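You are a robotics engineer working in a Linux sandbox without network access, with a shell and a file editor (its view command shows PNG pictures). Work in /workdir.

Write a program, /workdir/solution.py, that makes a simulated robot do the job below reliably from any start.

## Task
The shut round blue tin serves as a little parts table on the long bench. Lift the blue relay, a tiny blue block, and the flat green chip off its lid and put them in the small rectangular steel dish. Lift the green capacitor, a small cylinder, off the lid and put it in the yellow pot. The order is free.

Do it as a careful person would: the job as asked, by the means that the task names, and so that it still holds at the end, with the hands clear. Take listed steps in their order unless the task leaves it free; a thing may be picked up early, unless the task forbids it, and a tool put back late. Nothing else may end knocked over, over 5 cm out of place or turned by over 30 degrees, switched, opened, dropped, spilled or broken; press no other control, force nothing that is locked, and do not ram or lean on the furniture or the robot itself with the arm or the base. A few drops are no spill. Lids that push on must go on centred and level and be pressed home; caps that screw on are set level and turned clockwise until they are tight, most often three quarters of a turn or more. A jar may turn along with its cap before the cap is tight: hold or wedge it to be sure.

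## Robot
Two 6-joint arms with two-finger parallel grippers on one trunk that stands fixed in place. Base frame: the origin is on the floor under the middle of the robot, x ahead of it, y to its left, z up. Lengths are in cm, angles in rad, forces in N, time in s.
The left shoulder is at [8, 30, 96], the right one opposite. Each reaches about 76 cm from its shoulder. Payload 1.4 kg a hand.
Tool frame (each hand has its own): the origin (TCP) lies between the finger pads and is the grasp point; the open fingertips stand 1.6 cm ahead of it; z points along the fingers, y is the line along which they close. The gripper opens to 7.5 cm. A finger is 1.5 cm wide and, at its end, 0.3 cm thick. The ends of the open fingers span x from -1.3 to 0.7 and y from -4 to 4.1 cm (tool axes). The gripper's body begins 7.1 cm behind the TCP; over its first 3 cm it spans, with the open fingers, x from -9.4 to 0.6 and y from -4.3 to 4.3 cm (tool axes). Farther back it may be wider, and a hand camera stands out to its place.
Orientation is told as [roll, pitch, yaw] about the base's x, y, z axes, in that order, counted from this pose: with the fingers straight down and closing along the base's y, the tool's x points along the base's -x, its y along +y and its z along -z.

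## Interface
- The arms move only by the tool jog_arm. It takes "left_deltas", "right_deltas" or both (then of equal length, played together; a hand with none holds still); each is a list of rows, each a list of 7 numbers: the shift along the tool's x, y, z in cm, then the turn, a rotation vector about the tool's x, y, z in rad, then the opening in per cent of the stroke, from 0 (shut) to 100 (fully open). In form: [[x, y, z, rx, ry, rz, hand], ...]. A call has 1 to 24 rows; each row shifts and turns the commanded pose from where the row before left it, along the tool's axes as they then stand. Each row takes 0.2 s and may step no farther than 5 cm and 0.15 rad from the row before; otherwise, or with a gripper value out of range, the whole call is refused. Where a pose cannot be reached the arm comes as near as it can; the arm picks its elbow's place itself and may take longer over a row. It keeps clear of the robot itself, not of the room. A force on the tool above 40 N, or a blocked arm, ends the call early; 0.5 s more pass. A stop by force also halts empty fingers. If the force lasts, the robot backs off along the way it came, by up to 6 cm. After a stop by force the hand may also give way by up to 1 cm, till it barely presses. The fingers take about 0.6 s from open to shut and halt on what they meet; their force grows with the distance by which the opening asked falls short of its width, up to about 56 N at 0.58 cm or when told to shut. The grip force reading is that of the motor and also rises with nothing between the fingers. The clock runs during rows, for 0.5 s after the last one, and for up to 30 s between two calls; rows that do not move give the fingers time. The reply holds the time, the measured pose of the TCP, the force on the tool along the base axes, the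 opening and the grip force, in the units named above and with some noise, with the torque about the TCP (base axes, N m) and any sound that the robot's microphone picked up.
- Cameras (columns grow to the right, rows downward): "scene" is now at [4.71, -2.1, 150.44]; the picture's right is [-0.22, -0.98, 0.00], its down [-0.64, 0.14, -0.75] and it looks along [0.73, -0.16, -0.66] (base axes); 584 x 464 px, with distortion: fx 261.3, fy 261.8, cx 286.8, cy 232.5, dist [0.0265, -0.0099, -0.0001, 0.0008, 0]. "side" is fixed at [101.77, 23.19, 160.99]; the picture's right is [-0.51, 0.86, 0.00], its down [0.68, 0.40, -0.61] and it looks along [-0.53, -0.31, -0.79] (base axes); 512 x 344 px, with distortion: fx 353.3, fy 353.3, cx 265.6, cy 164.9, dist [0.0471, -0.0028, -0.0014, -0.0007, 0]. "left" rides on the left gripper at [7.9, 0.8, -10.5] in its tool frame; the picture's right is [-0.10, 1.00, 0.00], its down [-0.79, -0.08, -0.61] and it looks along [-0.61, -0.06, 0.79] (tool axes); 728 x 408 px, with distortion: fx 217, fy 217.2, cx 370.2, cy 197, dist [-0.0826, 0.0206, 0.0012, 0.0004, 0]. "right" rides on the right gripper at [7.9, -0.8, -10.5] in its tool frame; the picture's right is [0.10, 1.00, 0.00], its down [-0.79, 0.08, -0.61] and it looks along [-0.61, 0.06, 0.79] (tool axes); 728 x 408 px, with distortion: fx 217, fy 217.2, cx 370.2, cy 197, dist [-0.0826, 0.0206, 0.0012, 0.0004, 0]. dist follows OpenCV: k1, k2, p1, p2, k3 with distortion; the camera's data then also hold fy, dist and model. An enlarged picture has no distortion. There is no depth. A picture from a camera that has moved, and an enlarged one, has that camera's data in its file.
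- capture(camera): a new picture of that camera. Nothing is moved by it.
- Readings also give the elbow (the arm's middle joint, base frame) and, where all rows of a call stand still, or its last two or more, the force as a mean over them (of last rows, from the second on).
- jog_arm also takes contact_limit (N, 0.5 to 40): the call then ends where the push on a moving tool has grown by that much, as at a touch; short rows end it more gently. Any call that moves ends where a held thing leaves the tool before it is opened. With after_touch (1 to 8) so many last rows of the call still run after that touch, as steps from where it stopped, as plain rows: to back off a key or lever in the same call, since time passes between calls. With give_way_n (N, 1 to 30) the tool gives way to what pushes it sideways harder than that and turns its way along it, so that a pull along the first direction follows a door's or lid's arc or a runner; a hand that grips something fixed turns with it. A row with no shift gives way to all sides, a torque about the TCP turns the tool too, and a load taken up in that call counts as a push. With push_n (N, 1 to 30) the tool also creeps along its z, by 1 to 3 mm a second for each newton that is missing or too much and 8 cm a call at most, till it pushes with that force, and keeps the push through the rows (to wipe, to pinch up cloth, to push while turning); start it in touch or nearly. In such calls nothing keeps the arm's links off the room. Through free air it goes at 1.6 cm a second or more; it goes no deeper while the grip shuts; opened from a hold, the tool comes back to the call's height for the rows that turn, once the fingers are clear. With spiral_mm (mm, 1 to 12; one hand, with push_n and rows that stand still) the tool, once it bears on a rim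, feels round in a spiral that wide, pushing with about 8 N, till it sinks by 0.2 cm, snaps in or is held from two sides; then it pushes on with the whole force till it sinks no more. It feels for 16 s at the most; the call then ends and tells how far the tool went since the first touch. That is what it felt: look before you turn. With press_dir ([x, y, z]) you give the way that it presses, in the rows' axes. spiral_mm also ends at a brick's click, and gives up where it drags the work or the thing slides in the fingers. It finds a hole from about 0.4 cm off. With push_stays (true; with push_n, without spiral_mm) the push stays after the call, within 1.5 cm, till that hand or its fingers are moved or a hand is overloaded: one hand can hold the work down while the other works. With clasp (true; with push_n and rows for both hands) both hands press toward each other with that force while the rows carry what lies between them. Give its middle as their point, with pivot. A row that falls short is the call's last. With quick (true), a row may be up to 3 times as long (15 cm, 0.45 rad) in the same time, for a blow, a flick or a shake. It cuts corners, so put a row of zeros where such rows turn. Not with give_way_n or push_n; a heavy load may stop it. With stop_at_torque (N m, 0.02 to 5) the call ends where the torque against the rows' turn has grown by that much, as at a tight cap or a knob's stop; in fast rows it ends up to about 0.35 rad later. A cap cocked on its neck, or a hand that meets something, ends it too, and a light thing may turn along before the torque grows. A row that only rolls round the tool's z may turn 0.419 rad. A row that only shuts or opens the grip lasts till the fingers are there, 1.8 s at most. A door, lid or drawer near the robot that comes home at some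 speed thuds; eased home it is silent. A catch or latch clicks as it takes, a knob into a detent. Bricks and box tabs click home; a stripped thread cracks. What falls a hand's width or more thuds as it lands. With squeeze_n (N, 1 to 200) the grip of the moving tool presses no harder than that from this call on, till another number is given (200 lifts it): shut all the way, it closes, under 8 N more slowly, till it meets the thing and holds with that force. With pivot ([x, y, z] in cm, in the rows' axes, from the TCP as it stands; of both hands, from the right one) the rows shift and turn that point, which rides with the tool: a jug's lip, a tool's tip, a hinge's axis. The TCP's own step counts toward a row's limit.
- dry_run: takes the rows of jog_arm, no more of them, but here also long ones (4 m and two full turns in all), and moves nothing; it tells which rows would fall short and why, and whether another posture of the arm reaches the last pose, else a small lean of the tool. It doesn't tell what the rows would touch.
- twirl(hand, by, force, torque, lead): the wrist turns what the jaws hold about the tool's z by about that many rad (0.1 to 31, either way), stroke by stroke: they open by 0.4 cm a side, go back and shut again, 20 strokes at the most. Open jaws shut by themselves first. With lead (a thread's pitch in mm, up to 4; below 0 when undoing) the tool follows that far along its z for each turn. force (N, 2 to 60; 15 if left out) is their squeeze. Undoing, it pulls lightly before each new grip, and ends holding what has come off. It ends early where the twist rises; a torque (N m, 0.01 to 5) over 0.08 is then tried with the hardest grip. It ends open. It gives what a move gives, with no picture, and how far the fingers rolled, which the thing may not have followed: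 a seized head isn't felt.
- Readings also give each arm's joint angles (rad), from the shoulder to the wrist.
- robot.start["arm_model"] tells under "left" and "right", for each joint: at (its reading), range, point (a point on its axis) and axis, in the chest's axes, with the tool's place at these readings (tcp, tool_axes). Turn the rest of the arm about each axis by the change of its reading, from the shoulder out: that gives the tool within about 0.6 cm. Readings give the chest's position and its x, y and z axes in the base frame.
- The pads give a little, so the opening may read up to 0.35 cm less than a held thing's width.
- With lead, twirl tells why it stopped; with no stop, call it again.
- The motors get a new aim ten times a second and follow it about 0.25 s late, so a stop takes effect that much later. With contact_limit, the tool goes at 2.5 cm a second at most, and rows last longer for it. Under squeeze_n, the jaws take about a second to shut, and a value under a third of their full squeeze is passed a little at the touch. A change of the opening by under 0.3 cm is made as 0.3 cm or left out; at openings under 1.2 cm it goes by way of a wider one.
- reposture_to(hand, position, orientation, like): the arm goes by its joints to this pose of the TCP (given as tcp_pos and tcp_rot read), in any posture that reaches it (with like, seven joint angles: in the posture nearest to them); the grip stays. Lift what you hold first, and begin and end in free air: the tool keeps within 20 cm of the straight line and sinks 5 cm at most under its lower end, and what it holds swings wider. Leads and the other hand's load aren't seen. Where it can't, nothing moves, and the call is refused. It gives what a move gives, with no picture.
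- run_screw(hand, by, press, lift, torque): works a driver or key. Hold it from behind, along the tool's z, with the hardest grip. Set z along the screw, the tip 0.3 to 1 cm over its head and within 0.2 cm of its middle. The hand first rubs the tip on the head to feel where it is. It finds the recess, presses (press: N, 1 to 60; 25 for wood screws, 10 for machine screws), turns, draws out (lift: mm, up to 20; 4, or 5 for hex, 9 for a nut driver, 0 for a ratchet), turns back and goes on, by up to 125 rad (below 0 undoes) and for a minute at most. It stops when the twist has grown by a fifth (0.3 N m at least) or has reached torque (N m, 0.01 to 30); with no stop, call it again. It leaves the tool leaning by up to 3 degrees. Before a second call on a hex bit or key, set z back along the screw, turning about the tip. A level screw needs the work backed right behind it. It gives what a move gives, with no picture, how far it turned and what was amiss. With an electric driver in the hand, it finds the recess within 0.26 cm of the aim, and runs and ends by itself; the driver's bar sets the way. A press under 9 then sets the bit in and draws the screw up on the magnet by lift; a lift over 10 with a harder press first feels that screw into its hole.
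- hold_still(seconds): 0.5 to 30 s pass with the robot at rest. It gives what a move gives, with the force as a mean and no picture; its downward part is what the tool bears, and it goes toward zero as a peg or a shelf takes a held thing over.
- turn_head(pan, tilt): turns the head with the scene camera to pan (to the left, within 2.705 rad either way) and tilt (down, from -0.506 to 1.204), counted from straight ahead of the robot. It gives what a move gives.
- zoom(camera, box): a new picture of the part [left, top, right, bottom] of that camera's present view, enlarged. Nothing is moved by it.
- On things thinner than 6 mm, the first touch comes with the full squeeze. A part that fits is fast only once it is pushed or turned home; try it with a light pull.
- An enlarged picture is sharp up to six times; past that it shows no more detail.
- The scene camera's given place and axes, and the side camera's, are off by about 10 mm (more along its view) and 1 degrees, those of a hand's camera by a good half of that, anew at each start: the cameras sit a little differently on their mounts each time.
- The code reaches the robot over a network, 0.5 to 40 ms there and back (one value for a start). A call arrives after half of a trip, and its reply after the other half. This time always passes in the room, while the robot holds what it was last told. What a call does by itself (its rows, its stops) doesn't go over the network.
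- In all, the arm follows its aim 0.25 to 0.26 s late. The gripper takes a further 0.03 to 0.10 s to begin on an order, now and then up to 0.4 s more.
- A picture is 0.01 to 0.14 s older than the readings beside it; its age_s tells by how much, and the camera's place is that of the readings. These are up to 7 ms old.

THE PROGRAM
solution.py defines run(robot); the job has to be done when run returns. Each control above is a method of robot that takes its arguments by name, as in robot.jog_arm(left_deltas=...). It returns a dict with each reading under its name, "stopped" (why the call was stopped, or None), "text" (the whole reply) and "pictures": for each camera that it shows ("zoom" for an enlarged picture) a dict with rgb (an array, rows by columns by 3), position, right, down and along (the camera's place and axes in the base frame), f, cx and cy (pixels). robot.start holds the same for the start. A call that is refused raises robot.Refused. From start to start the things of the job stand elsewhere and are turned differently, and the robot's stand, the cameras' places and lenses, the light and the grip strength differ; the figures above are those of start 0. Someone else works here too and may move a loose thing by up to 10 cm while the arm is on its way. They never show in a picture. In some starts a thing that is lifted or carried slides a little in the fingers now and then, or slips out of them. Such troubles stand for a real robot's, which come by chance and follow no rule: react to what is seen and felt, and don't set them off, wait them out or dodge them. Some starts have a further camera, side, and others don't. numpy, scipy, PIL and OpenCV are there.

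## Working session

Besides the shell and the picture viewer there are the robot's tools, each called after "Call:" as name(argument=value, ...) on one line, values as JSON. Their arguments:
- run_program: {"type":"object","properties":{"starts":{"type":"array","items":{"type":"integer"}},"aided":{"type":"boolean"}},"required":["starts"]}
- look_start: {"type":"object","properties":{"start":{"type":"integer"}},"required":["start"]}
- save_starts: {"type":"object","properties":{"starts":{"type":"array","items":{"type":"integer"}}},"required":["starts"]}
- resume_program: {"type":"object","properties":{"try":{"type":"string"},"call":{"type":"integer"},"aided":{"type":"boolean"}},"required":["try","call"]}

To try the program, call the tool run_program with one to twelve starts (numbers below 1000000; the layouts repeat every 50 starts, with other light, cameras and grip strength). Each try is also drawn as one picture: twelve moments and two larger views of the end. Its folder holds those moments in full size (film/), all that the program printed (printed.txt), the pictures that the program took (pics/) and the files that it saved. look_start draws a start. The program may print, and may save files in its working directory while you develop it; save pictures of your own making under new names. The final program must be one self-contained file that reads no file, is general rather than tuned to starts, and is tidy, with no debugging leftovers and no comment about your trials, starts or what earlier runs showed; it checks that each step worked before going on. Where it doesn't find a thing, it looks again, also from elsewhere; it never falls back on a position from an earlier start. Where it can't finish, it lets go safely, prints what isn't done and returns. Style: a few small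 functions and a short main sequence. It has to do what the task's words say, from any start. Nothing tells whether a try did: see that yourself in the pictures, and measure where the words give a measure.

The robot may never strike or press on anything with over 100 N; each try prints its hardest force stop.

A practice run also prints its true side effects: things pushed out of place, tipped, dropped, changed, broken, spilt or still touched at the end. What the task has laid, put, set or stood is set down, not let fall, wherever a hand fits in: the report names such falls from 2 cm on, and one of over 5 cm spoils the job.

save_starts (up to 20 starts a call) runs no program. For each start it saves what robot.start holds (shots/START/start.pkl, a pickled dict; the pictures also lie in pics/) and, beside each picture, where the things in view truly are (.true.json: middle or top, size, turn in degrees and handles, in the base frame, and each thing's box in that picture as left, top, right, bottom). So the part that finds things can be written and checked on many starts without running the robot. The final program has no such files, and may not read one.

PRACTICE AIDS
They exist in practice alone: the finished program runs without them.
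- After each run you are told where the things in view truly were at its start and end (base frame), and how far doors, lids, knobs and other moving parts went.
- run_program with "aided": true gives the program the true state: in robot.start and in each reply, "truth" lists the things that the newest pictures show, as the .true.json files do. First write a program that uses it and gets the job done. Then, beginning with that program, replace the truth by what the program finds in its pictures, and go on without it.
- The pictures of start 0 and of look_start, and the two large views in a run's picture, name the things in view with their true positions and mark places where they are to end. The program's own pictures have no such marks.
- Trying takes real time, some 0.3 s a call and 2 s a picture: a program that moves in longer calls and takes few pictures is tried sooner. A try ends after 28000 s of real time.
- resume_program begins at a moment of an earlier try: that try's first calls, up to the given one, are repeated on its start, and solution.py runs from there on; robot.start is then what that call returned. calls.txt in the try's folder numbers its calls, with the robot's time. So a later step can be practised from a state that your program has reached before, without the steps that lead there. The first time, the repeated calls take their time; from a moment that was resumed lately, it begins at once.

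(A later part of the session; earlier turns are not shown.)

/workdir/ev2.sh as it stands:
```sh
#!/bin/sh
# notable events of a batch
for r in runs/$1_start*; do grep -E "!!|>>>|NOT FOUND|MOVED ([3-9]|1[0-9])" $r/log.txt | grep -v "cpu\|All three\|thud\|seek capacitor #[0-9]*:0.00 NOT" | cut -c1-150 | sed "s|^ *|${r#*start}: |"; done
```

Call:
run_program(starts=[33,38,83,88,133,138,39,89,154,204], aided=true)

```text
start 33: the program ran to its end; ended at 160 s after 167 calls; force stops 0; side effects: none; picture: runs/026_start33/film.png
truly, at the start (base frame, cm): bulged capacitor middle [55.9, -8.9, 88.2], turned 180.0 degrees; yellow pot middle [55.9, -29.4, 83.0], turned -155.0 degrees; relay middle [53.7, -1.0, 87.8], turned -180.0 degrees; screw dish middle [72.5, 15.7, 78.9], turned 124.0 degrees; memory chip middle [60.0, 2.8, 87.3], turned -180.0 degrees; lid middle [60.0, -4.0, 86.8], turned -180.0 degrees; biscuit tin middle [60.0, -4.0, 82.2], turned -180.0 degrees
truly, at the end (base frame, cm): bulged capacitor middle [54.7, -30.5, 79.2], turned 24.0 degrees; yellow pot middle [55.9, -29.4, 83.0], turned -155.0 degrees; relay middle [73.7, 14.0, 79.3], turned 170.0 degrees; screw dish middle [72.8, 15.7, 78.9], turned 124.0 degrees; memory chip middle [72.0, 17.2, 78.7], turned -171.0 degrees; lid middle [60.2, -4.1, 86.8], turned -180.0 degrees
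#167 All three parts are in place.
#167 cpu 18 s

start 38: the program ran to its end; ended at 160 s after 169 calls; force stops 0; side effects: none; picture: runs/026_start38/film.png
truly, at the start (base frame, cm): bulged capacitor middle [55.9, -8.9, 88.2], turned 180.0 degrees; yellow pot middle [78.3, -27.6, 83.0], turned 177.0 degrees; relay middle [53.7, -1.0, 87.8], turned -180.0 degrees; screw dish middle [69.7, 19.1, 78.9], turned 154.0 degrees; memory chip middle [60.0, 2.8, 87.3], turned -180.0 degrees; lid middle [60.0, -4.0, 86.8], turned -180.0 degrees; biscuit tin middle [60.0, -4.0, 82.2], turned -180.0 degrees
truly, at the end (base frame, cm): bulged capacitor middle [78.3, -28.2, 79.2], turned -163.0 degrees; yellow pot middle [78.3, -27.5, 83.0], turned 177.0 degrees; relay middle [72.6, 19.0, 79.3], turned 171.0 degrees; screw dish middle [70.1, 19.0, 78.9], turned 154.0 degrees; memory chip middle [69.0, 19.6, 78.7], turned 172.0 degrees; lid middle [60.1, -4.0, 86.8], turned -180.0 degrees
#169 All three parts are in place.
#169 cpu 15 s

start 83: the program ran to its end; ended at 161 s after 165 calls; force stops 0; side effects: none; picture: runs/026_start83/film.png
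truly, at the start (base frame, cm): bulged capacitor middle [55.9, -8.9, 88.2], turned 180.0 degrees; yellow pot middle [55.9, -29.4, 83.0], turned -155.0 degrees; relay middle [53.7, -1.0, 87.8], turned -180.0 degrees; screw dish middle [72.5, 15.7, 78.9], turned 124.0 degrees; memory chip middle [60.0, 2.8, 87.3], turned -180.0 degrees; lid middle [60.0, -4.0, 86.8], turned -180.0 degrees; biscuit tin middle [60.0, -4.0, 82.2], turned -180.0 degrees
truly, at the end (base frame, cm): bulged capacitor middle [54.3, -29.8, 79.8], turned 156.0 degrees; yellow pot middle [55.9, -29.4, 83.0], turned -155.0 degrees; relay middle [73.6, 14.0, 79.5], turned 161.0 degrees; screw dish middle [72.7, 15.6, 78.9], turned 124.0 degrees; memory chip middle [71.9, 16.6, 78.7], turned 142.0 degrees; lid middle [60.1, -4.0, 86.8], turned 180.0 degrees
#165 All three parts are in place.
#165 cpu 18 s

start 88: the program ran to its end; ended at 158 s after 162 calls; force stops 0; side effects: none; picture: runs/026_start88/film.png
truly, at the start (base frame, cm): bulged capacitor middle [55.9, -8.9, 88.2], turned 180.0 degrees; yellow pot middle [78.3, -27.6, 83.0], turned 177.0 degrees; relay middle [53.7, -1.0, 87.8], turned -180.0 degrees; screw dish middle [69.7, 19.1, 78.9], turned 154.0 degrees; memory chip middle [60.0, 2.8, 87.3], turned -180.0 degrees; lid middle [60.0, -4.0, 86.8], turned -180.0 degrees; biscuit tin middle [60.0, -4.0, 82.2], turned -180.0 degrees
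truly, at the end (base frame, cm): bulged capacitor middle [79.4, -28.1, 79.2], turned -166.0 degrees; yellow pot middle [78.3, -27.6, 83.0], turned 177.0 degrees; relay middle [71.8, 18.1, 79.3], turned 161.0 degrees; screw dish middle [70.1, 19.1, 78.9], turned 154.0 degrees; memory chip middle [68.5, 19.7, 78.7], turned 162.0 degrees; lid middle [60.3, -4.0, 86.8], turned -180.0 degrees
#162 All three parts are in place.
#162 cpu 15 s

start 133: the program ran to its end; ended at 161 s after 163 calls; force stops 0; side effects: none; picture: runs/026_start133/film.png
truly, at the start (base frame, cm): bulged capacitor middle [55.9, -8.9, 88.2], turned 180.0 degrees; yellow pot middle [55.9, -29.4, 83.0], turned -155.0 degrees; relay middle [53.7, -1.0, 87.8], turned -180.0 degrees; screw dish middle [72.5, 15.7, 78.9], turned 124.0 degrees; memory chip middle [60.0, 2.8, 87.3], turned -180.0 degrees; lid middle [60.0, -4.0, 86.8], turned -180.0 degrees; biscuit tin middle [60.0, -4.0, 82.2], turned -180.0 degrees
truly, at the end (base frame, cm): bulged capacitor middle [55.1, -29.0, 79.2], turned -168.0 degrees; yellow pot middle [55.8, -29.5, 83.0], turned -155.0 degrees; relay middle [74.5, 13.5, 79.3], turned 172.0 degrees; screw dish middle [72.9, 15.6, 78.9], turned 124.0 degrees; memory chip middle [72.6, 16.2, 78.7], turned 144.0 degrees; lid middle [60.2, -4.1, 86.8], turned -180.0 degrees
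#163 All three parts are in place.
#163 cpu 17 s

start 138: the program ran to its end; ended at 164 s after 172 calls; force stops 0; side effects: none; picture: runs/026_start138/film.png
truly, at the start (base frame, cm): bulged capacitor middle [55.9, -8.9, 88.2], turned 180.0 degrees; yellow pot middle [78.3, -27.6, 83.0], turned 177.0 degrees; relay middle [53.7, -1.0, 87.8], turned -180.0 degrees; screw dish middle [69.7, 19.1, 78.9], turned 154.0 degrees; memory chip middle [60.0, 2.8, 87.3], turned -180.0 degrees; lid middle [60.0, -4.0, 86.8], turned -180.0 degrees; biscuit tin middle [60.0, -4.0, 82.2], turned -180.0 degrees
truly, at the end (base frame, cm): bulged capacitor middle [79.8, -28.4, 80.0], turned -133.0 degrees; yellow pot middle [78.3, -27.6, 83.0], turned 177.0 degrees; relay middle [71.8, 18.4, 79.3], turned 171.0 degrees; screw dish middle [70.2, 19.0, 78.9], turned 154.0 degrees; memory chip middle [68.9, 19.5, 78.7], turned 171.0 degrees; lid middle [60.2, -4.0, 86.8], turned -180.0 degrees
#172 All three parts are in place.
#172 cpu 18 s

start 39: the program ran to its end; ended at 152 s after 159 calls; force stops 0; side effects: none; picture: runs/026_start39/film.png
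truly, at the start (base frame, cm): bulged capacitor middle [50.9, -3.9, 88.2], turned 180.0 degrees; yellow pot middle [60.1, -16.9, 83.0], turned 130.0 degrees; relay middle [48.7, 4.0, 87.8], turned -180.0 degrees; screw dish middle [68.5, 18.4, 78.9], turned 72.0 degrees; memory chip middle [55.0, 7.8, 87.3], turned -180.0 degrees; lid middle [55.0, 1.0, 86.8], turned -180.0 degrees; biscuit tin middle [55.0, 1.0, 82.2], turned -180.0 degrees; power board middle [74.0, -48.0, 81.3], turned -87.0 degrees; timing board middle [63.0, -66.0, 80.6], turned -85.0 degrees
truly, at the end (base frame, cm): bulged capacitor middle [59.7, -16.4, 79.2], turned -133.0 degrees; yellow pot middle [60.0, -16.8, 83.0], turned 131.0 degrees; relay middle [67.2, 16.4, 79.3], turned 152.0 degrees; screw dish middle [68.8, 18.3, 78.9], turned 72.0 degrees; memory chip middle [70.0, 19.9, 78.7], turned -177.0 degrees; lid middle [55.1, 0.9, 86.8], turned 180.0 degrees
#159 All three parts are in place.
#159 cpu 18 s

start 89: the program ran to its end; ended at 144 s after 154 calls; force stops 0; side effects: none; picture: runs/026_start89/film.png
truly, at the start (base frame, cm): bulged capacitor middle [50.9, -3.9, 88.2], turned 180.0 degrees; yellow pot middle [60.1, -16.9, 83.0], turned 130.0 degrees; relay middle [48.7, 4.0, 87.8], turned -180.0 degrees; screw dish middle [68.5, 18.4, 78.9], turned 72.0 degrees; memory chip middle [55.0, 7.8, 87.3], turned -180.0 degrees; lid middle [55.0, 1.0, 86.8], turned -180.0 degrees; biscuit tin middle [55.0, 1.0, 82.2], turned -180.0 degrees; power board middle [74.0, -48.0, 81.3], turned -87.0 degrees; timing board middle [63.0, -66.0, 80.6], turned -85.0 degrees
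truly, at the end (base frame, cm): bulged capacitor middle [59.5, -17.9, 79.2], turned 37.0 degrees; yellow pot middle [60.2, -16.9, 83.0], turned 131.0 degrees; relay middle [69.2, 20.7, 79.3], turned 169.0 degrees; screw dish middle [68.7, 18.4, 78.9], turned 71.0 degrees; memory chip middle [68.5, 16.7, 78.7], turned 161.0 degrees; lid middle [55.0, 1.0, 86.8], turned 180.0 degrees
#154 All three parts are in place.
#154 cpu 17 s

start 154: the program ran to its end; ended at 151 s after 159 calls; force stops 0; side effects: none; picture: runs/026_start154/film.png
truly, at the start (base frame, cm): bulged capacitor middle [50.9, -8.9, 88.2], turned 180.0 degrees; yellow pot middle [74.3, -22.7, 83.0], turned -107.0 degrees; relay middle [48.7, -1.0, 87.8], turned -180.0 degrees; screw dish middle [68.3, 19.4, 78.9], turned 90.0 degrees; memory chip middle [55.0, 2.8, 87.3], turned -180.0 degrees; lid middle [55.0, -4.0, 86.8], turned -180.0 degrees; biscuit tin middle [55.0, -4.0, 82.2], turned -180.0 degrees; power board middle [74.0, -53.0, 81.3], turned -87.0 degrees
truly, at the end (base frame, cm): bulged capacitor middle [73.0, -23.8, 79.2], turned 63.0 degrees; yellow pot middle [74.2, -22.7, 83.0], turned -107.0 degrees; relay middle [68.1, 21.6, 79.3], turned -171.0 degrees; screw dish middle [68.6, 19.3, 78.9], turned 89.0 degrees; memory chip middle [69.4, 17.6, 78.7], turned 170.0 degrees; lid middle [55.2, -4.0, 86.8], turned 180.0 degrees; biscuit tin middle [55.2, -4.0, 82.2], turned 180.0 degrees
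#159 All three parts are in place.
#159 cpu 16 s

start 204: the program ran to its end; ended at 152 s after 157 calls; force stops 0; side effects: none; picture: runs/026_start204/film.png
truly, at the start (base frame, cm): bulged capacitor middle [50.9, -8.9, 88.2], turned 180.0 degrees; yellow pot middle [74.3, -22.7, 83.0], turned -107.0 degrees; relay middle [48.7, -1.0, 87.8], turned -180.0 degrees; screw dish middle [68.3, 19.4, 78.9], turned 90.0 degrees; memory chip middle [55.0, 2.8, 87.3], turned -180.0 degrees; lid middle [55.0, -4.0, 86.8], turned -180.0 degrees; biscuit tin middle [55.0, -4.0, 82.2], turned -180.0 degrees; power board middle [74.0, -53.0, 81.3], turned -87.0 degrees
truly, at the end (base frame, cm): bulged capacitor middle [73.4, -22.4, 79.2], turned 169.0 degrees; yellow pot middle [74.3, -22.7, 83.0], turned -107.0 degrees; relay middle [68.1, 21.6, 79.3], turned -172.0 degrees; screw dish middle [68.7, 19.4, 78.9], turned 89.0 degrees; memory chip middle [69.1, 17.6, 78.7], turned 170.0 degrees; lid middle [55.0, -4.0, 86.8], turned 180.0 degrees; biscuit tin middle [55.0, -4.0, 82.2], turned 180.0 degrees
#157 All three parts are in place.
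#157 cpu 15 s
```

```bash
cd /workdir && ./ev2.sh 026; for s in 33 38 133 138; do echo "== $s"; grep -E "home_in|lower|grip|plan" runs/026_start$s/log.txt | awk '/plan/{last=$0; next} {if(last!=""){print last; last=""}; print}' | cut -c1-190 | tail -32; done
```

```text
133: seek capacitor #67:0.00 #68:0.00 NOT FOUND
133: seek chip  NOT FOUND
138: seek relay #34:0.32 #35:0.17 #36:0.27 #37:0.13 #38:0.17 NOT FOUND
138: seek chip  NOT FOUND
138: seek relay  NOT FOUND
138: seek chip #108:0.64 #109:0.64 foot [73.36 18.93 77.98] dz -1.69 yaw 81 h 0.9 MOVED 3.3
138: seek chip #113:0.98 foot [70.31 19.48 79.97] dz 0.30 yaw -9 h 0.9 MOVED 3.7
154: seek relay #33:0.50 #34:0.49 #35:0.24 #36:0.18 #37:0.00 NOT FOUND
33: seek capacitor #31:0.90 foot [ 59.43 -11.81  88.33] dz 0.07 yaw 0 h 2.8 MOVED 5.3
33: seek capacitor #69:0.00 #70:0.00 NOT FOUND
33: seek chip  NOT FOUND
38: seek chip  NOT FOUND
38: seek relay #82:0.89 foot [54.68 -4.17 87.1 ] dz 0.08 yaw 3 h 1.95 MOVED 3.1
38: seek relay  NOT FOUND
39: seek relay #34:0.96 foot [50.34  1.08 86.81] dz -0.02 yaw 1 h 1.95 MOVED 3.1
83: seek capacitor #65:0.00 #66:0.00 NOT FOUND
83: seek chip  NOT FOUND
88: seek chip  NOT FOUND
== 33
 home_in right capacitor
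      plan [ 58.98 -11.82  88.38] head -0 tilt 34 open 3.5 room 1.00 slack 4.8 (0.1s)
   #37 grip 3.50 -> gap 3.50 force 0.0 tip moved [ 0.   -0.01  0.01]
      lower #44: 3.73/0.65 2.03/0.15 1.38/0.70 0.24/0.73 0.20/1.20 0.13/1.62 0.24/0.61 end [0.13 0.01 0.24] Fmax 4.8
   #47 grip 0.00 -> gap 1.54 force 8.8 tip moved [-0.2  -0.05 -0.09]
 home_in right pot
      plan [ 54.99 -29.38  87.89] head 0 tilt 22 open 2.3 room 0.97 slack 7.3 (0.3s)
      lower #59: 4.95/0.54 3.74/0.53 2.63/0.62 1.50/0.69 0.37/0.75 -0.34/0.55 end [-0.06  0.01 -0.34] Fmax 2.3
   #60 grip 2.34 -> gap 2.34 force 0.1 tip moved [ 0.   -0.03  0.01]
 home_in left chip
      plan [59.02  2.94 88.49] head 1 tilt 46 open 4.2 room 1.00 slack 5.5 (0.0s)
   #83 grip 4.20 -> gap 4.20 force 0.0 tip moved [-0.05  0.08 -0.16]
      lower #92: 4.83/0.71 3.21/0.29 2.61/0.89 1.33/0.81 0.35/0.95 0.09/1.20 0.10/1.71 0.08/2.18 0.14/0.56 end [-0.11  0.1   0.14] Fmax 3.2
   #94 grip 0.00 -> gap 2.13 force 15.5 tip moved [-0.17  0.13 -0.01]
 home_in left dish
      plan [71.03 17.26 79.69] head 10 tilt 50 open 2.9 room 0.48 slack 2.9 (0.4s)
      lower #112: 5.68/0.91 4.46/0.89 3.37/1.00 2.28/1.12 1.20/1.24 0.41/1.44 0.35/1.89 0.33/2.37 0.42/0.59 end [ 0.2  -0.01  0.42] Fmax 4.4
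   #113 grip 2.93 -> gap 2.91 force 0.1 tip moved [ 0.07 -0.07  0.09]
 home_in left relay
      plan [53.07 -0.92 88.29] head 3 tilt 38 open 3.5 room 1.00 slack 4.6 (0.1s)
   #130 grip 3.55 -> gap 3.51 force 0.1 tip moved [ 0.01  0.03 -0.03]
      lower #138: 3.48/0.68 2.56/0.97 0.96/0.56 0.60/0.96 0.20/1.06 0.17/1.53 0.11/1.97 0.19/0.58 end [0.05 0.05 0.19] Fmax 5.7
   #141 grip 0.00 -> gap 1.58 force 9.2 tip moved [-0.03  0.02 -0.01]
 home_in left dish
      plan [72.76 14.32 80.4 ] head -10 tilt 54 open 2.4 room 0.55 slack 2.9 (0.4s)
      lower #156: 6.21/0.44 5.68/1.10 4.52/1.14 3.31/1.13 2.07/1.09 0.38/0.60 0.03/0.75 end [ 0.11 -0.04  0.03] Fmax 3.2
   #157 grip 2.38 -> gap 2.38 force 0.0 tip moved [0.12 0.04 0.08]
== 38
 home_in left chip
      plan [60.64  2.59 86.99] head -1 tilt 46 open 4.2 room 1.00 slack 4.6 (0.0s)
   #40 grip 4.20 -> gap 4.21 force 0.0 tip moved [ 0.01  0.05 -0.11]
      lower #48: 3.50/-0.18 2.63/0.15 1.57/0.29 1.00/0.92 0.27/1.00 0.24/1.46 0.15/1.87 0.23/0.59 end [ 0.3  -0.18  0.23] Fmax 2.6
   #50 grip 0.00 -> gap 2.15 force 13.4 tip moved [-0.17  0.19 -0.02]
 home_in left dish
      plan [69.35 19.52 78.73] head -10 tilt 42 open 3.0 room 1.10 slack 3.5 (0.4s)
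      lower #64: 3.94/0.54 2.86/0.65 2.09/1.09 0.82/1.02 0.04/0.85 -0.06/1.26 -0.13/1.69 -0.02/0.61 end [ 0.36 -0.04 -0.02] Fmax 3.0
   #65 grip 2.95 -> gap 2.92 force 0.1 tip moved [ 0.1  -0.14  0.09]
 home_in left relay
      plan [54.65 -4.29 87.07] head 2 tilt 46 open 3.5 room 1.00 slack 4.1 (0.1s)
   #88 grip 3.55 -> gap 3.55 force 0.0 tip moved [ 0.   -0.01  0.  ]
      lower #96: 4.91/0.57 3.11/-0.03 2.06/0.12 1.33/0.59 0.35/0.74 0.18/1.07 0.16/1.55 0.20/0.55 end [0.15 0.   0.2 ] Fmax 2.8
   #98 grip 0.00 -> gap 1.56 force 15.2 tip moved [-0.16 -0.01 -0.02]
 home_in left dish
      plan [73.39 18.98 78.74] head -10 tilt 50 open 2.4 room 0.74 slack 2.2 (0.4s)
      lower #119: 5.16/1.00 4.06/1.10 2.79/1.03 1.61/1.05 0.29/0.92 0.08/1.22 0.11/1.74 0.14/2.28 0.21/0.56 end [ 0.41 -0.02  0.21] Fmax 4.0
   #120 grip 2.36 -> gap 2.38 force 0.0 tip moved [-0.29  0.03 -0.19]
 home_in right capacitor
      plan [56.22 -9.14 87.04] head -0 tilt 30 open 3.5 room 1.00 slack 4.3 (0.1s)
   #137 grip 3.50 -> gap 3.51 force 0.1 tip moved [0.   0.   0.01]
      lower #144: 3.79/0.76 2.22/0.39 1.55/0.92 0.28/0.85 0.20/1.27 0.16/1.74 0.25/0.59 end [0.01 0.05 0.25] Fmax 7.8
   #147 grip 0.00 -> gap 1.48 force 14.9 tip moved [-0.06 -0.03 -0.02]
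 home_in right pot
      plan [ 79.53 -27.78  88.87] head 0 tilt 74 open 2.3 room 1.11 slack 3.4 (0.1s)
      lower #158: 1.79/0.44 0.66/0.51 0.64/0.99 0.32/1.17 -0.44/0.90 end [-0.06 -0.01 -0.44] Fmax 2.1
   #159 grip 2.28 -> gap 2.26 force 0.0 tip moved [ 0.   -0.   -0.02]
== 133
 home_in right capacitor
      plan [54.5  -7.89 86.17] head -10 tilt 30 open 3.5 room 1.00 slack 5.0 (0.1s)
   #34 grip 3.50 -> gap 3.50 force 0.0 tip moved [-0.01  0.01 -0.03]
      lower #42: 3.66/0.72 2.21/0.47 0.85/0.31 0.45/0.56 0.14/0.75 0.10/1.21 0.07/1.68 0.16/0.59 end [-0.02 -0.07  0.16] Fmax 5.9
   #45 grip 0.00 -> gap 1.50 force 15.1 tip moved [0.02 0.04 0.01]
 home_in right pot
      plan [ 54.61 -28.58  85.84] head -10 tilt 22 open 2.3 room 1.13 slack 7.3 (0.3s)
      lower #57: 4.72/0.73 3.28/0.50 2.38/0.79 1.03/0.64 0.40/0.83 -0.18/0.75 end [-0.01 -0.03 -0.18] Fmax 2.7
   #58 grip 2.30 -> gap 2.28 force 0.0 tip moved [ 0.    0.03 -0.01]
 home_in left chip
      plan [58.29  3.72 85.89] head 1 tilt 46 open 4.2 room 1.00 slack 5.7 (0.1s)
   #81 grip 4.20 -> gap 4.22 force 0.1 tip moved [0.11 0.01 0.32]
      lower #88: 2.03/-0.70 1.35/-0.17 0.30/-0.07 0.31/0.44 0.28/0.90 0.27/1.39 0.29/0.52 end [-0.11  0.09  0.29] Fmax 2.0
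   #90 grip 0.00 -> gap 2.14 force 15.0 tip moved [-0.11  0.18 -0.07]
 home_in left dish
      plan [70.52 18.25 78.11] head -40 tilt 50 open 2.9 room 0.91 slack 2.0 (0.4s)
      lower #105: 4.40/0.56 3.68/1.03 1.57/0.12 0.65/0.40 0.44/0.70 -0.02/0.73 -0.05/1.20 -0.07/1.69 0.04/0.61 end [ 0.22 -0.04  0.04] Fmax 2.4
   #106 grip 2.94 -> gap 2.92 force 0.1 tip moved [0.15 0.06 0.08]
 home_in left relay
      plan [52.69 -0.15 86.05] head 2 tilt 38 open 3.5 room 1.00 slack 4.6 (0.1s)
   #126 grip 3.55 -> gap 3.54 force 0.1 tip moved [0.05 0.09 0.04]
      lower #132: 2.12/0.73 0.96/0.77 0.30/0.87 0.27/1.34 0.24/1.81 0.32/0.58 end [ 0.08 -0.02  0.32] Fmax 6.2
   #135 grip 0.00 -> gap 1.56 force 14.1 tip moved [-0.21  0.05 -0.03]
 home_in left dish
      plan [72.75 14.46 78.39] head -10 tilt 54 open 2.4 room 0.31 slack 2.0 (0.4s)
      lower #152: 5.22/0.64 4.49/1.11 2.23/0.05 1.34/0.36 0.63/0.79 0.32/0.99 0.35/1.52 0.38/2.04 0.49/0.61 end [ 0.3  -0.09  0.49] Fmax 2.0
   #153 grip 2.36 -> gap 2.35 force 0.1 tip moved [ 0.09 -0.09  0.09]
== 138
 home_in left chip
      plan [61.2   2.64 88.34] head -1 tilt 50 open 4.2 room 1.00 slack 6.0 (0.0s)
   #45 grip 4.20 -> gap 4.20 force 0.0 tip moved [ 0.    0.   -0.02]
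      lower #54: 4.59/0.11 3.62/0.34 2.78/0.69 1.95/1.07 0.64/0.96 0.17/0.99 0.14/1.46 0.13/1.94 0.18/0.55 end [ 0.23 -0.09  0.18] Fmax 2.5
   #56 grip 0.00 -> gap 2.14 force 12.6 tip moved [-0.08  0.04 -0.02]
 home_in left dish
      plan [70.06 19.42 80.2 ] head -10 tilt 42 open 2.9 room 1.12 slack 3.1 (0.4s)
      lower #70: 3.96/0.46 3.30/0.99 2.11/1.01 0.97/1.07 0.21/1.08 0.07/1.43 0.09/1.96 0.17/0.58 end [ 0.57 -0.07  0.17] Fmax 3.7
   #71 grip 2.91 -> gap 2.92 force 0.0 tip moved [-0.48  0.04 -0.31]
 home_in left relay
      plan [55.01 -1.05 88.42] head 0 tilt 42 open 3.5 room 1.00 slack 5.2 (0.1s)
   #90 grip 3.55 -> gap 3.50 force 0.1 tip moved [0.04 0.02 0.  ]
      lower #98: 2.38/-0.77 1.70/-0.25 0.90/0.15 0.34/0.29 0.30/0.75 0.28/1.23 0.23/1.68 0.31/0.58 end [ 0.2  -0.13  0.31] Fmax 5.0
   #100 grip 0.00 -> gap 1.56 force 15.2 tip moved [-0.09 -0.09 -0.02]
 home_in left dish
      plan [73.32 18.05 80.46] head -10 tilt 54 open 2.4 room 0.60 slack 3.9 (0.4s)
      lower #121: 3.41/0.02 3.19/1.00 2.38/0.69 1.40/0.90 0.61/1.31 0.63/1.83 0.67/2.37 0.72/0.55 end [-0.   -0.06  0.72] Fmax 2.8
   #122 grip 2.36 -> gap 2.36 force 0.0 tip moved [-0.34  0.08 -0.36]
 home_in right capacitor
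      plan [56.62 -9.14 88.44] head 0 tilt 30 open 3.5 room 1.00 slack 4.9 (0.1s)
   #140 grip 3.50 -> gap 3.50 force 0.0 tip moved [0. 0. 0.]
      lower #148: 3.62/0.49 2.24/0.30 1.31/0.57 0.50/0.87 0.14/1.01 0.10/1.48 0.05/1.93 0.17/0.62 end [ 0.02 -0.03  0.17] Fmax 6.0
   #151 grip 0.00 -> gap 1.48 force 14.7 tip moved [-0.2   0.02 -0.08]
 home_in right pot
      plan [ 79.7  -27.86  90.11] head 0 tilt 70 open 2.3 room 1.16 slack 3.0 (0.1s)
      lower #161: 2.74/1.14 1.53/1.13 0.54/1.34 -0.24/1.06 end [-0.06 -0.03 -0.24] Fmax 2.6
   #162 grip 2.28 -> gap 2.28 force 0.0 tip moved [ 0.02  0.07 -0.03]
```

View /workdir/runs/026_start38/film.png

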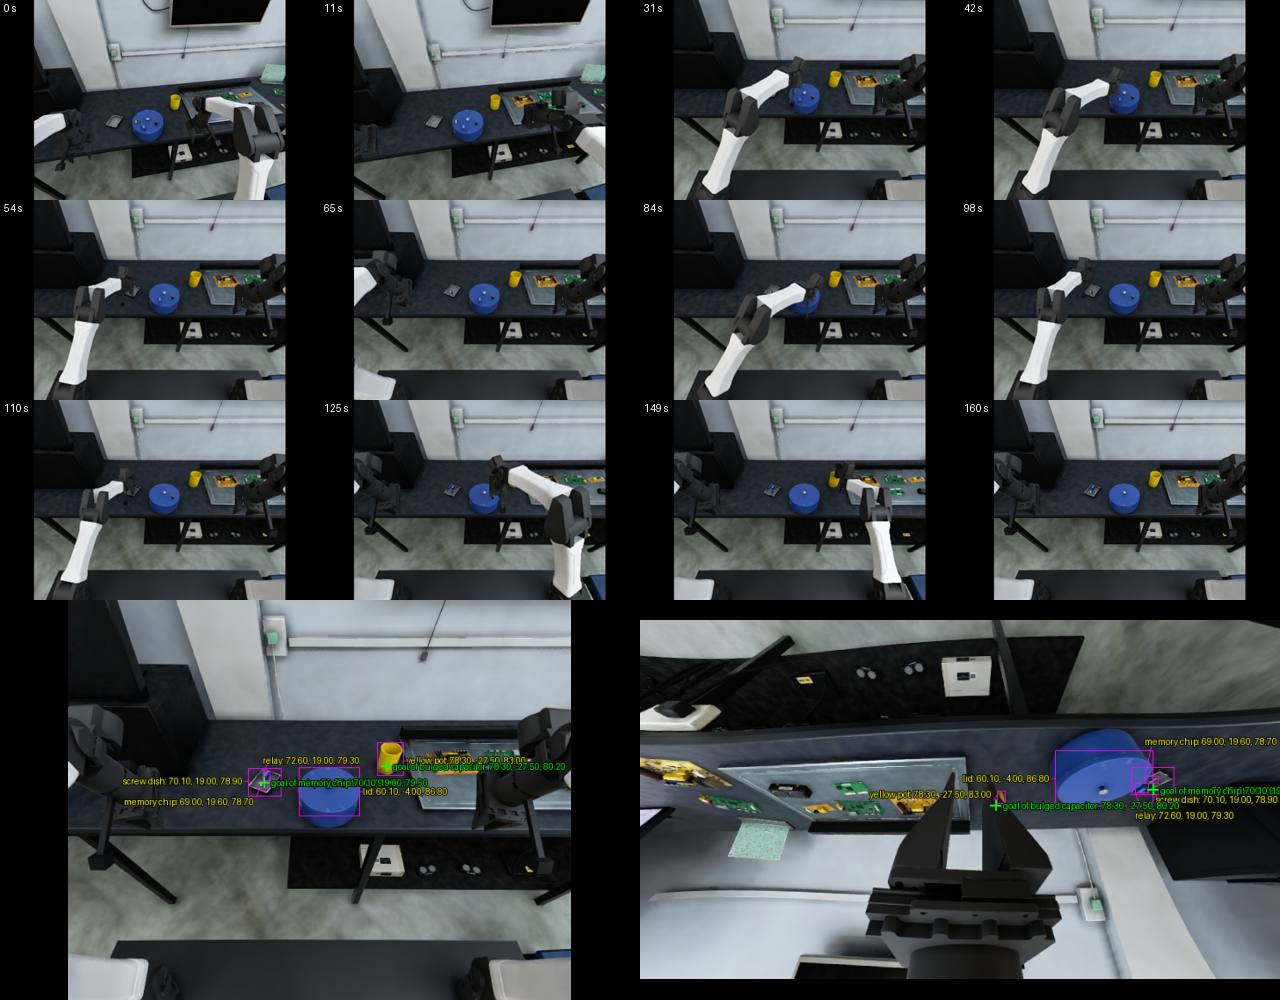

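```bash
cd /workdir && for s in 38 138 154 133; do echo "== $s"; grep -B3 -A3 "NOT FOUND" runs/026_start$s/log.txt | cut -c1-170; done
```

```text
== 38
   #40 grip 4.20 -> gap 4.21 force 0.0 tip moved [ 0.01  0.05 -0.11]
      lower #48: 3.50/-0.18 2.63/0.15 1.57/0.29 1.00/0.92 0.27/1.00 0.24/1.46 0.15/1.87 0.23/0.59 end [ 0.3  -0.18  0.23] Fmax 2.6
   #49 level 0.33 tip [60.95  2.41 87.23] lag [ 0.7  -0.54  0.59] shift [ 0.29 -0.29 -0.1 ] tw [-1.1   0.87] gap 4.21
      seek chip  NOT FOUND
   #50 grip 0.00 -> gap 2.15 force 13.4 tip moved [-0.17  0.19 -0.02]
 home_in left dish
      plan [68.86 19.48 78.96] head -10 tilt 42 open 3.0 room 1.10 slack 3.6 (0.4s)
--
   #88 grip 3.55 -> gap 3.55 force 0.0 tip moved [ 0.   -0.01  0.  ]
      lower #96: 4.91/0.57 3.11/-0.03 2.06/0.12 1.33/0.59 0.35/0.74 0.18/1.07 0.16/1.55 0.20/0.55 end [0.15 0.   0.2 ] Fmax 2.8
   #97 level 0.80 tip [54.66 -4.38 87.17] lag [ 0.42 -0.11  0.55] shift [ 0.13 -0.11 -0.15] tw [-0.83  0.47] gap 3.55
      seek relay  NOT FOUND
   #98 grip 0.00 -> gap 1.56 force 15.2 tip moved [-0.16 -0.01 -0.02]
 home_in left dish
      plan [72.25 17.84 78.75] head -10 tilt 50 open 2.4 room 0.65 slack 2.8 (0.4s)
--
      seek pot #166:0.97 foot [ 78.79 -27.86  78.25] dz -0.03 yaw -0 h 10
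      seek chip #167:0.91 foot [69.37 19.28 78.71] dz 0.43 yaw -8 h 0.9
      seek relay #168:0.90 foot [73.1  18.61 78.77] dz 0.48 yaw -7 h 1.95
      seek capacitor #169:0.00 NOT FOUND
      tin [60.64 -4.39 78.28]
>>> All three parts are in place.
>>> cpu 15 s
== 138
      plan [61.18  2.66 88.31] head -1 tilt 50 open 4.2 room 1.00 slack 5.7 (0.0s)
   #32 level 0.92 tip [60.99  1.9  95.19] lag [-0.13 -0.21  0.61] shift [ 0.56 -0.25  1.31] tw [-1.12  0.89] gap 4.20
      seek chip #33:0.96 foot [61.08  2.62 88.34] dz -0.00 yaw -1 h 0.9
      seek relay #34:0.32 #35:0.17 #36:0.27 #37:0.13 #38:0.17 NOT FOUND
      seek capacitor #39:0.90 foot [56.49 -8.68 88.76] dz 0.36 yaw -0 h 2.8
      plan [61.13  2.62 88.34] head -1 tilt 50 open 4.2 room 1.00 slack 6.1 (0.0s)
   #41 level 0.92 tip [61.2   2.63 93.74] lag [-0.14 -0.23 -0.28] shift [ 0.65 -0.22  1.21] tw [-1.14  0.93] gap 4.20
--
   #45 grip 4.20 -> gap 4.20 force 0.0 tip moved [ 0.    0.   -0.02]
      lower #54: 4.59/0.11 3.62/0.34 2.78/0.69 1.95/1.07 0.64/0.96 0.17/0.99 0.14/1.46 0.13/1.94 0.18/0.55 end [ 0.23 -0.09  0.18] Fmax 2.5
   #55 level 0.21 tip [61.43  2.55 88.52] lag [ 0.65 -0.45  0.55] shift [ 0.65 -0.22  1.21] tw [-1.14  0.93] gap 4.20
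      seek chip  NOT FOUND
   #56 grip 0.00 -> gap 2.14 force 12.6 tip moved [-0.08  0.04 -0.02]
 home_in left dish
      plan [68.83 19.47 80.37] head -10 tilt 42 open 2.9 room 1.12 slack 4.0 (0.4s)
--
   #90 grip 3.55 -> gap 3.50 force 0.1 tip moved [0.04 0.02 0.  ]
      lower #98: 2.38/-0.77 1.70/-0.25 0.90/0.15 0.34/0.29 0.30/0.75 0.28/1.23 0.23/1.68 0.31/0.58 end [ 0.2  -0.13  0.31] Fmax 5.0
   #99 level 0.79 tip [55.03 -1.05 88.62] lag [ 0.47 -0.54  0.58] shift [0.35 0.05 1.36] tw [-1.02  0.45] gap 3.52
      seek relay  NOT FOUND
   #100 grip 0.00 -> gap 1.56 force 15.2 tip moved [-0.09 -0.09 -0.02]
 home_in left dish
      plan [72.3  17.89 80.33] head -10 tilt 50 open 2.4 room 0.73 slack 3.0 (0.4s)
--
      seek pot #169:0.96 foot [ 79.58 -27.71  79.81] dz 0.13 yaw 0 h 10
      seek chip #170:0.86 foot [69.51 19.22 79.76] dz 0.07 yaw -9 h 0.9
      seek relay #171:0.90 foot [72.86 18.2  79.68] dz -0.00 yaw -6 h 1.95
      seek capacitor #172:0.00 NOT FOUND
      tin [61.14 -4.32 79.68]
>>> All three parts are in place.
>>> cpu 18 s
== 154
      plan [55.83  3.18 88.27] head 1 tilt 38 open 4.2 room 1.00 slack 4.9 (0.1s)
   #31 level 0.90 tip [55.74  2.87 92.3 ] lag [-0.01 -0.13  0.93] shift [0.63 0.03 1.78] tw [ 0.27 -1.13] gap 4.20
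      seek chip #32:0.97 foot [56.09  3.17 88.29] dz 0.04 yaw 1 h 0.9
      seek relay #33:0.50 #34:0.49 #35:0.24 #36:0.18 #37:0.00 NOT FOUND
      seek capacitor #38:0.93 foot [52.02 -8.35 88.58] dz 0.29 yaw 0 h 2.8
      plan [55.89  3.17 88.29] head 1 tilt 38 open 4.2 room 1.00 slack 5.1 (0.1s)
   #39 grip 4.20 -> gap 4.20 force 0.0 tip moved [-0.01  0.01 -0.02]
--
      seek pot #156:0.97 foot [ 75.22 -22.4   79.93] dz 0.34 yaw 0 h 10
      seek chip #157:0.88 foot [70.79 17.87 79.71] dz 0.12 yaw -10 h 0.9
      seek relay #158:0.89 foot [69.89 22.   79.59] dz -0.00 yaw 12 h 1.95
      seek capacitor #159:0.00 NOT FOUND
      tin [56.43 -3.8  79.59]
>>> All three parts are in place.
>>> cpu 16 s
== 133
      seek pot #64:0.97 foot [ 54.34 -28.69  77.39] dz -0.04 yaw -0 h 10
      seek chip #65:0.94 foot [58.7   3.69 86.15] dz 0.04 yaw -0 h 0.9
      seek relay #66:0.92 foot [52.82 -0.03 85.97] dz -0.15 yaw 3 h 1.95
      seek capacitor #67:0.00 #68:0.00 NOT FOUND
      tin [58.79 -3.16 77.43]
 home_in left chip
      plan [58.58  3.69 86.15] head -0 tilt 42 open 4.2 room 1.00 slack 5.0 (0.0s)
--
   #81 grip 4.20 -> gap 4.22 force 0.1 tip moved [0.11 0.01 0.32]
      lower #88: 2.03/-0.70 1.35/-0.17 0.30/-0.07 0.31/0.44 0.28/0.90 0.27/1.39 0.29/0.52 end [-0.11  0.09  0.29] Fmax 2.0
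   #89 level 0.73 tip [58.52  4.03 86.31] lag [ 0.81 -0.39  0.52] shift [-1.33  1.71 -1.74] tw [3.35 2.57] gap 4.22
      seek chip  NOT FOUND
      TRUTH #90 memory chip [60.0, 2.8, 87.3] -> [60.0, 3.3, 87.2] yaw -179.0 tilt 4
   #90 grip 0.00 -> gap 2.14 force 15.0 tip moved [-0.11  0.18 -0.07]
 home_in left dish
--
      seek pot #113:0.97 foot [ 54.35 -28.7   77.36] dz -0.07 yaw -0 h 10
      seek chip #114:0.92 foot [70.51 16.83 78.12] dz 0.68 yaw 143 h 0.9 MOVED 1.4
      seek relay #115:0.93 foot [52.92 -0.03 85.84] dz -0.29 yaw 2 h 1.95
      seek capacitor #116:0.00 NOT FOUND
      tin [58.79 -3.16 77.44]
 home_in left relay
      plan [52.71 -0.04 85.84] head 2 tilt 38 open 3.5 room 1.00 slack 4.7 (0.1s)
--
      seek pot #160:0.96 foot [ 54.39 -28.71  77.33] dz -0.11 yaw -0 h 10
      seek chip #161:0.94 foot [71.01 16.81 77.89] dz 0.45 yaw 144 h 0.9
      seek relay #162:0.94 foot [73.66 14.13 77.4 ] dz -0.04 yaw -7 h 1.95 MOVED 1.4
      seek capacitor #163:0.00 NOT FOUND
      tin [58.99 -3.26 77.44]
>>> All three parts are in place.
>>> cpu 17 s
```

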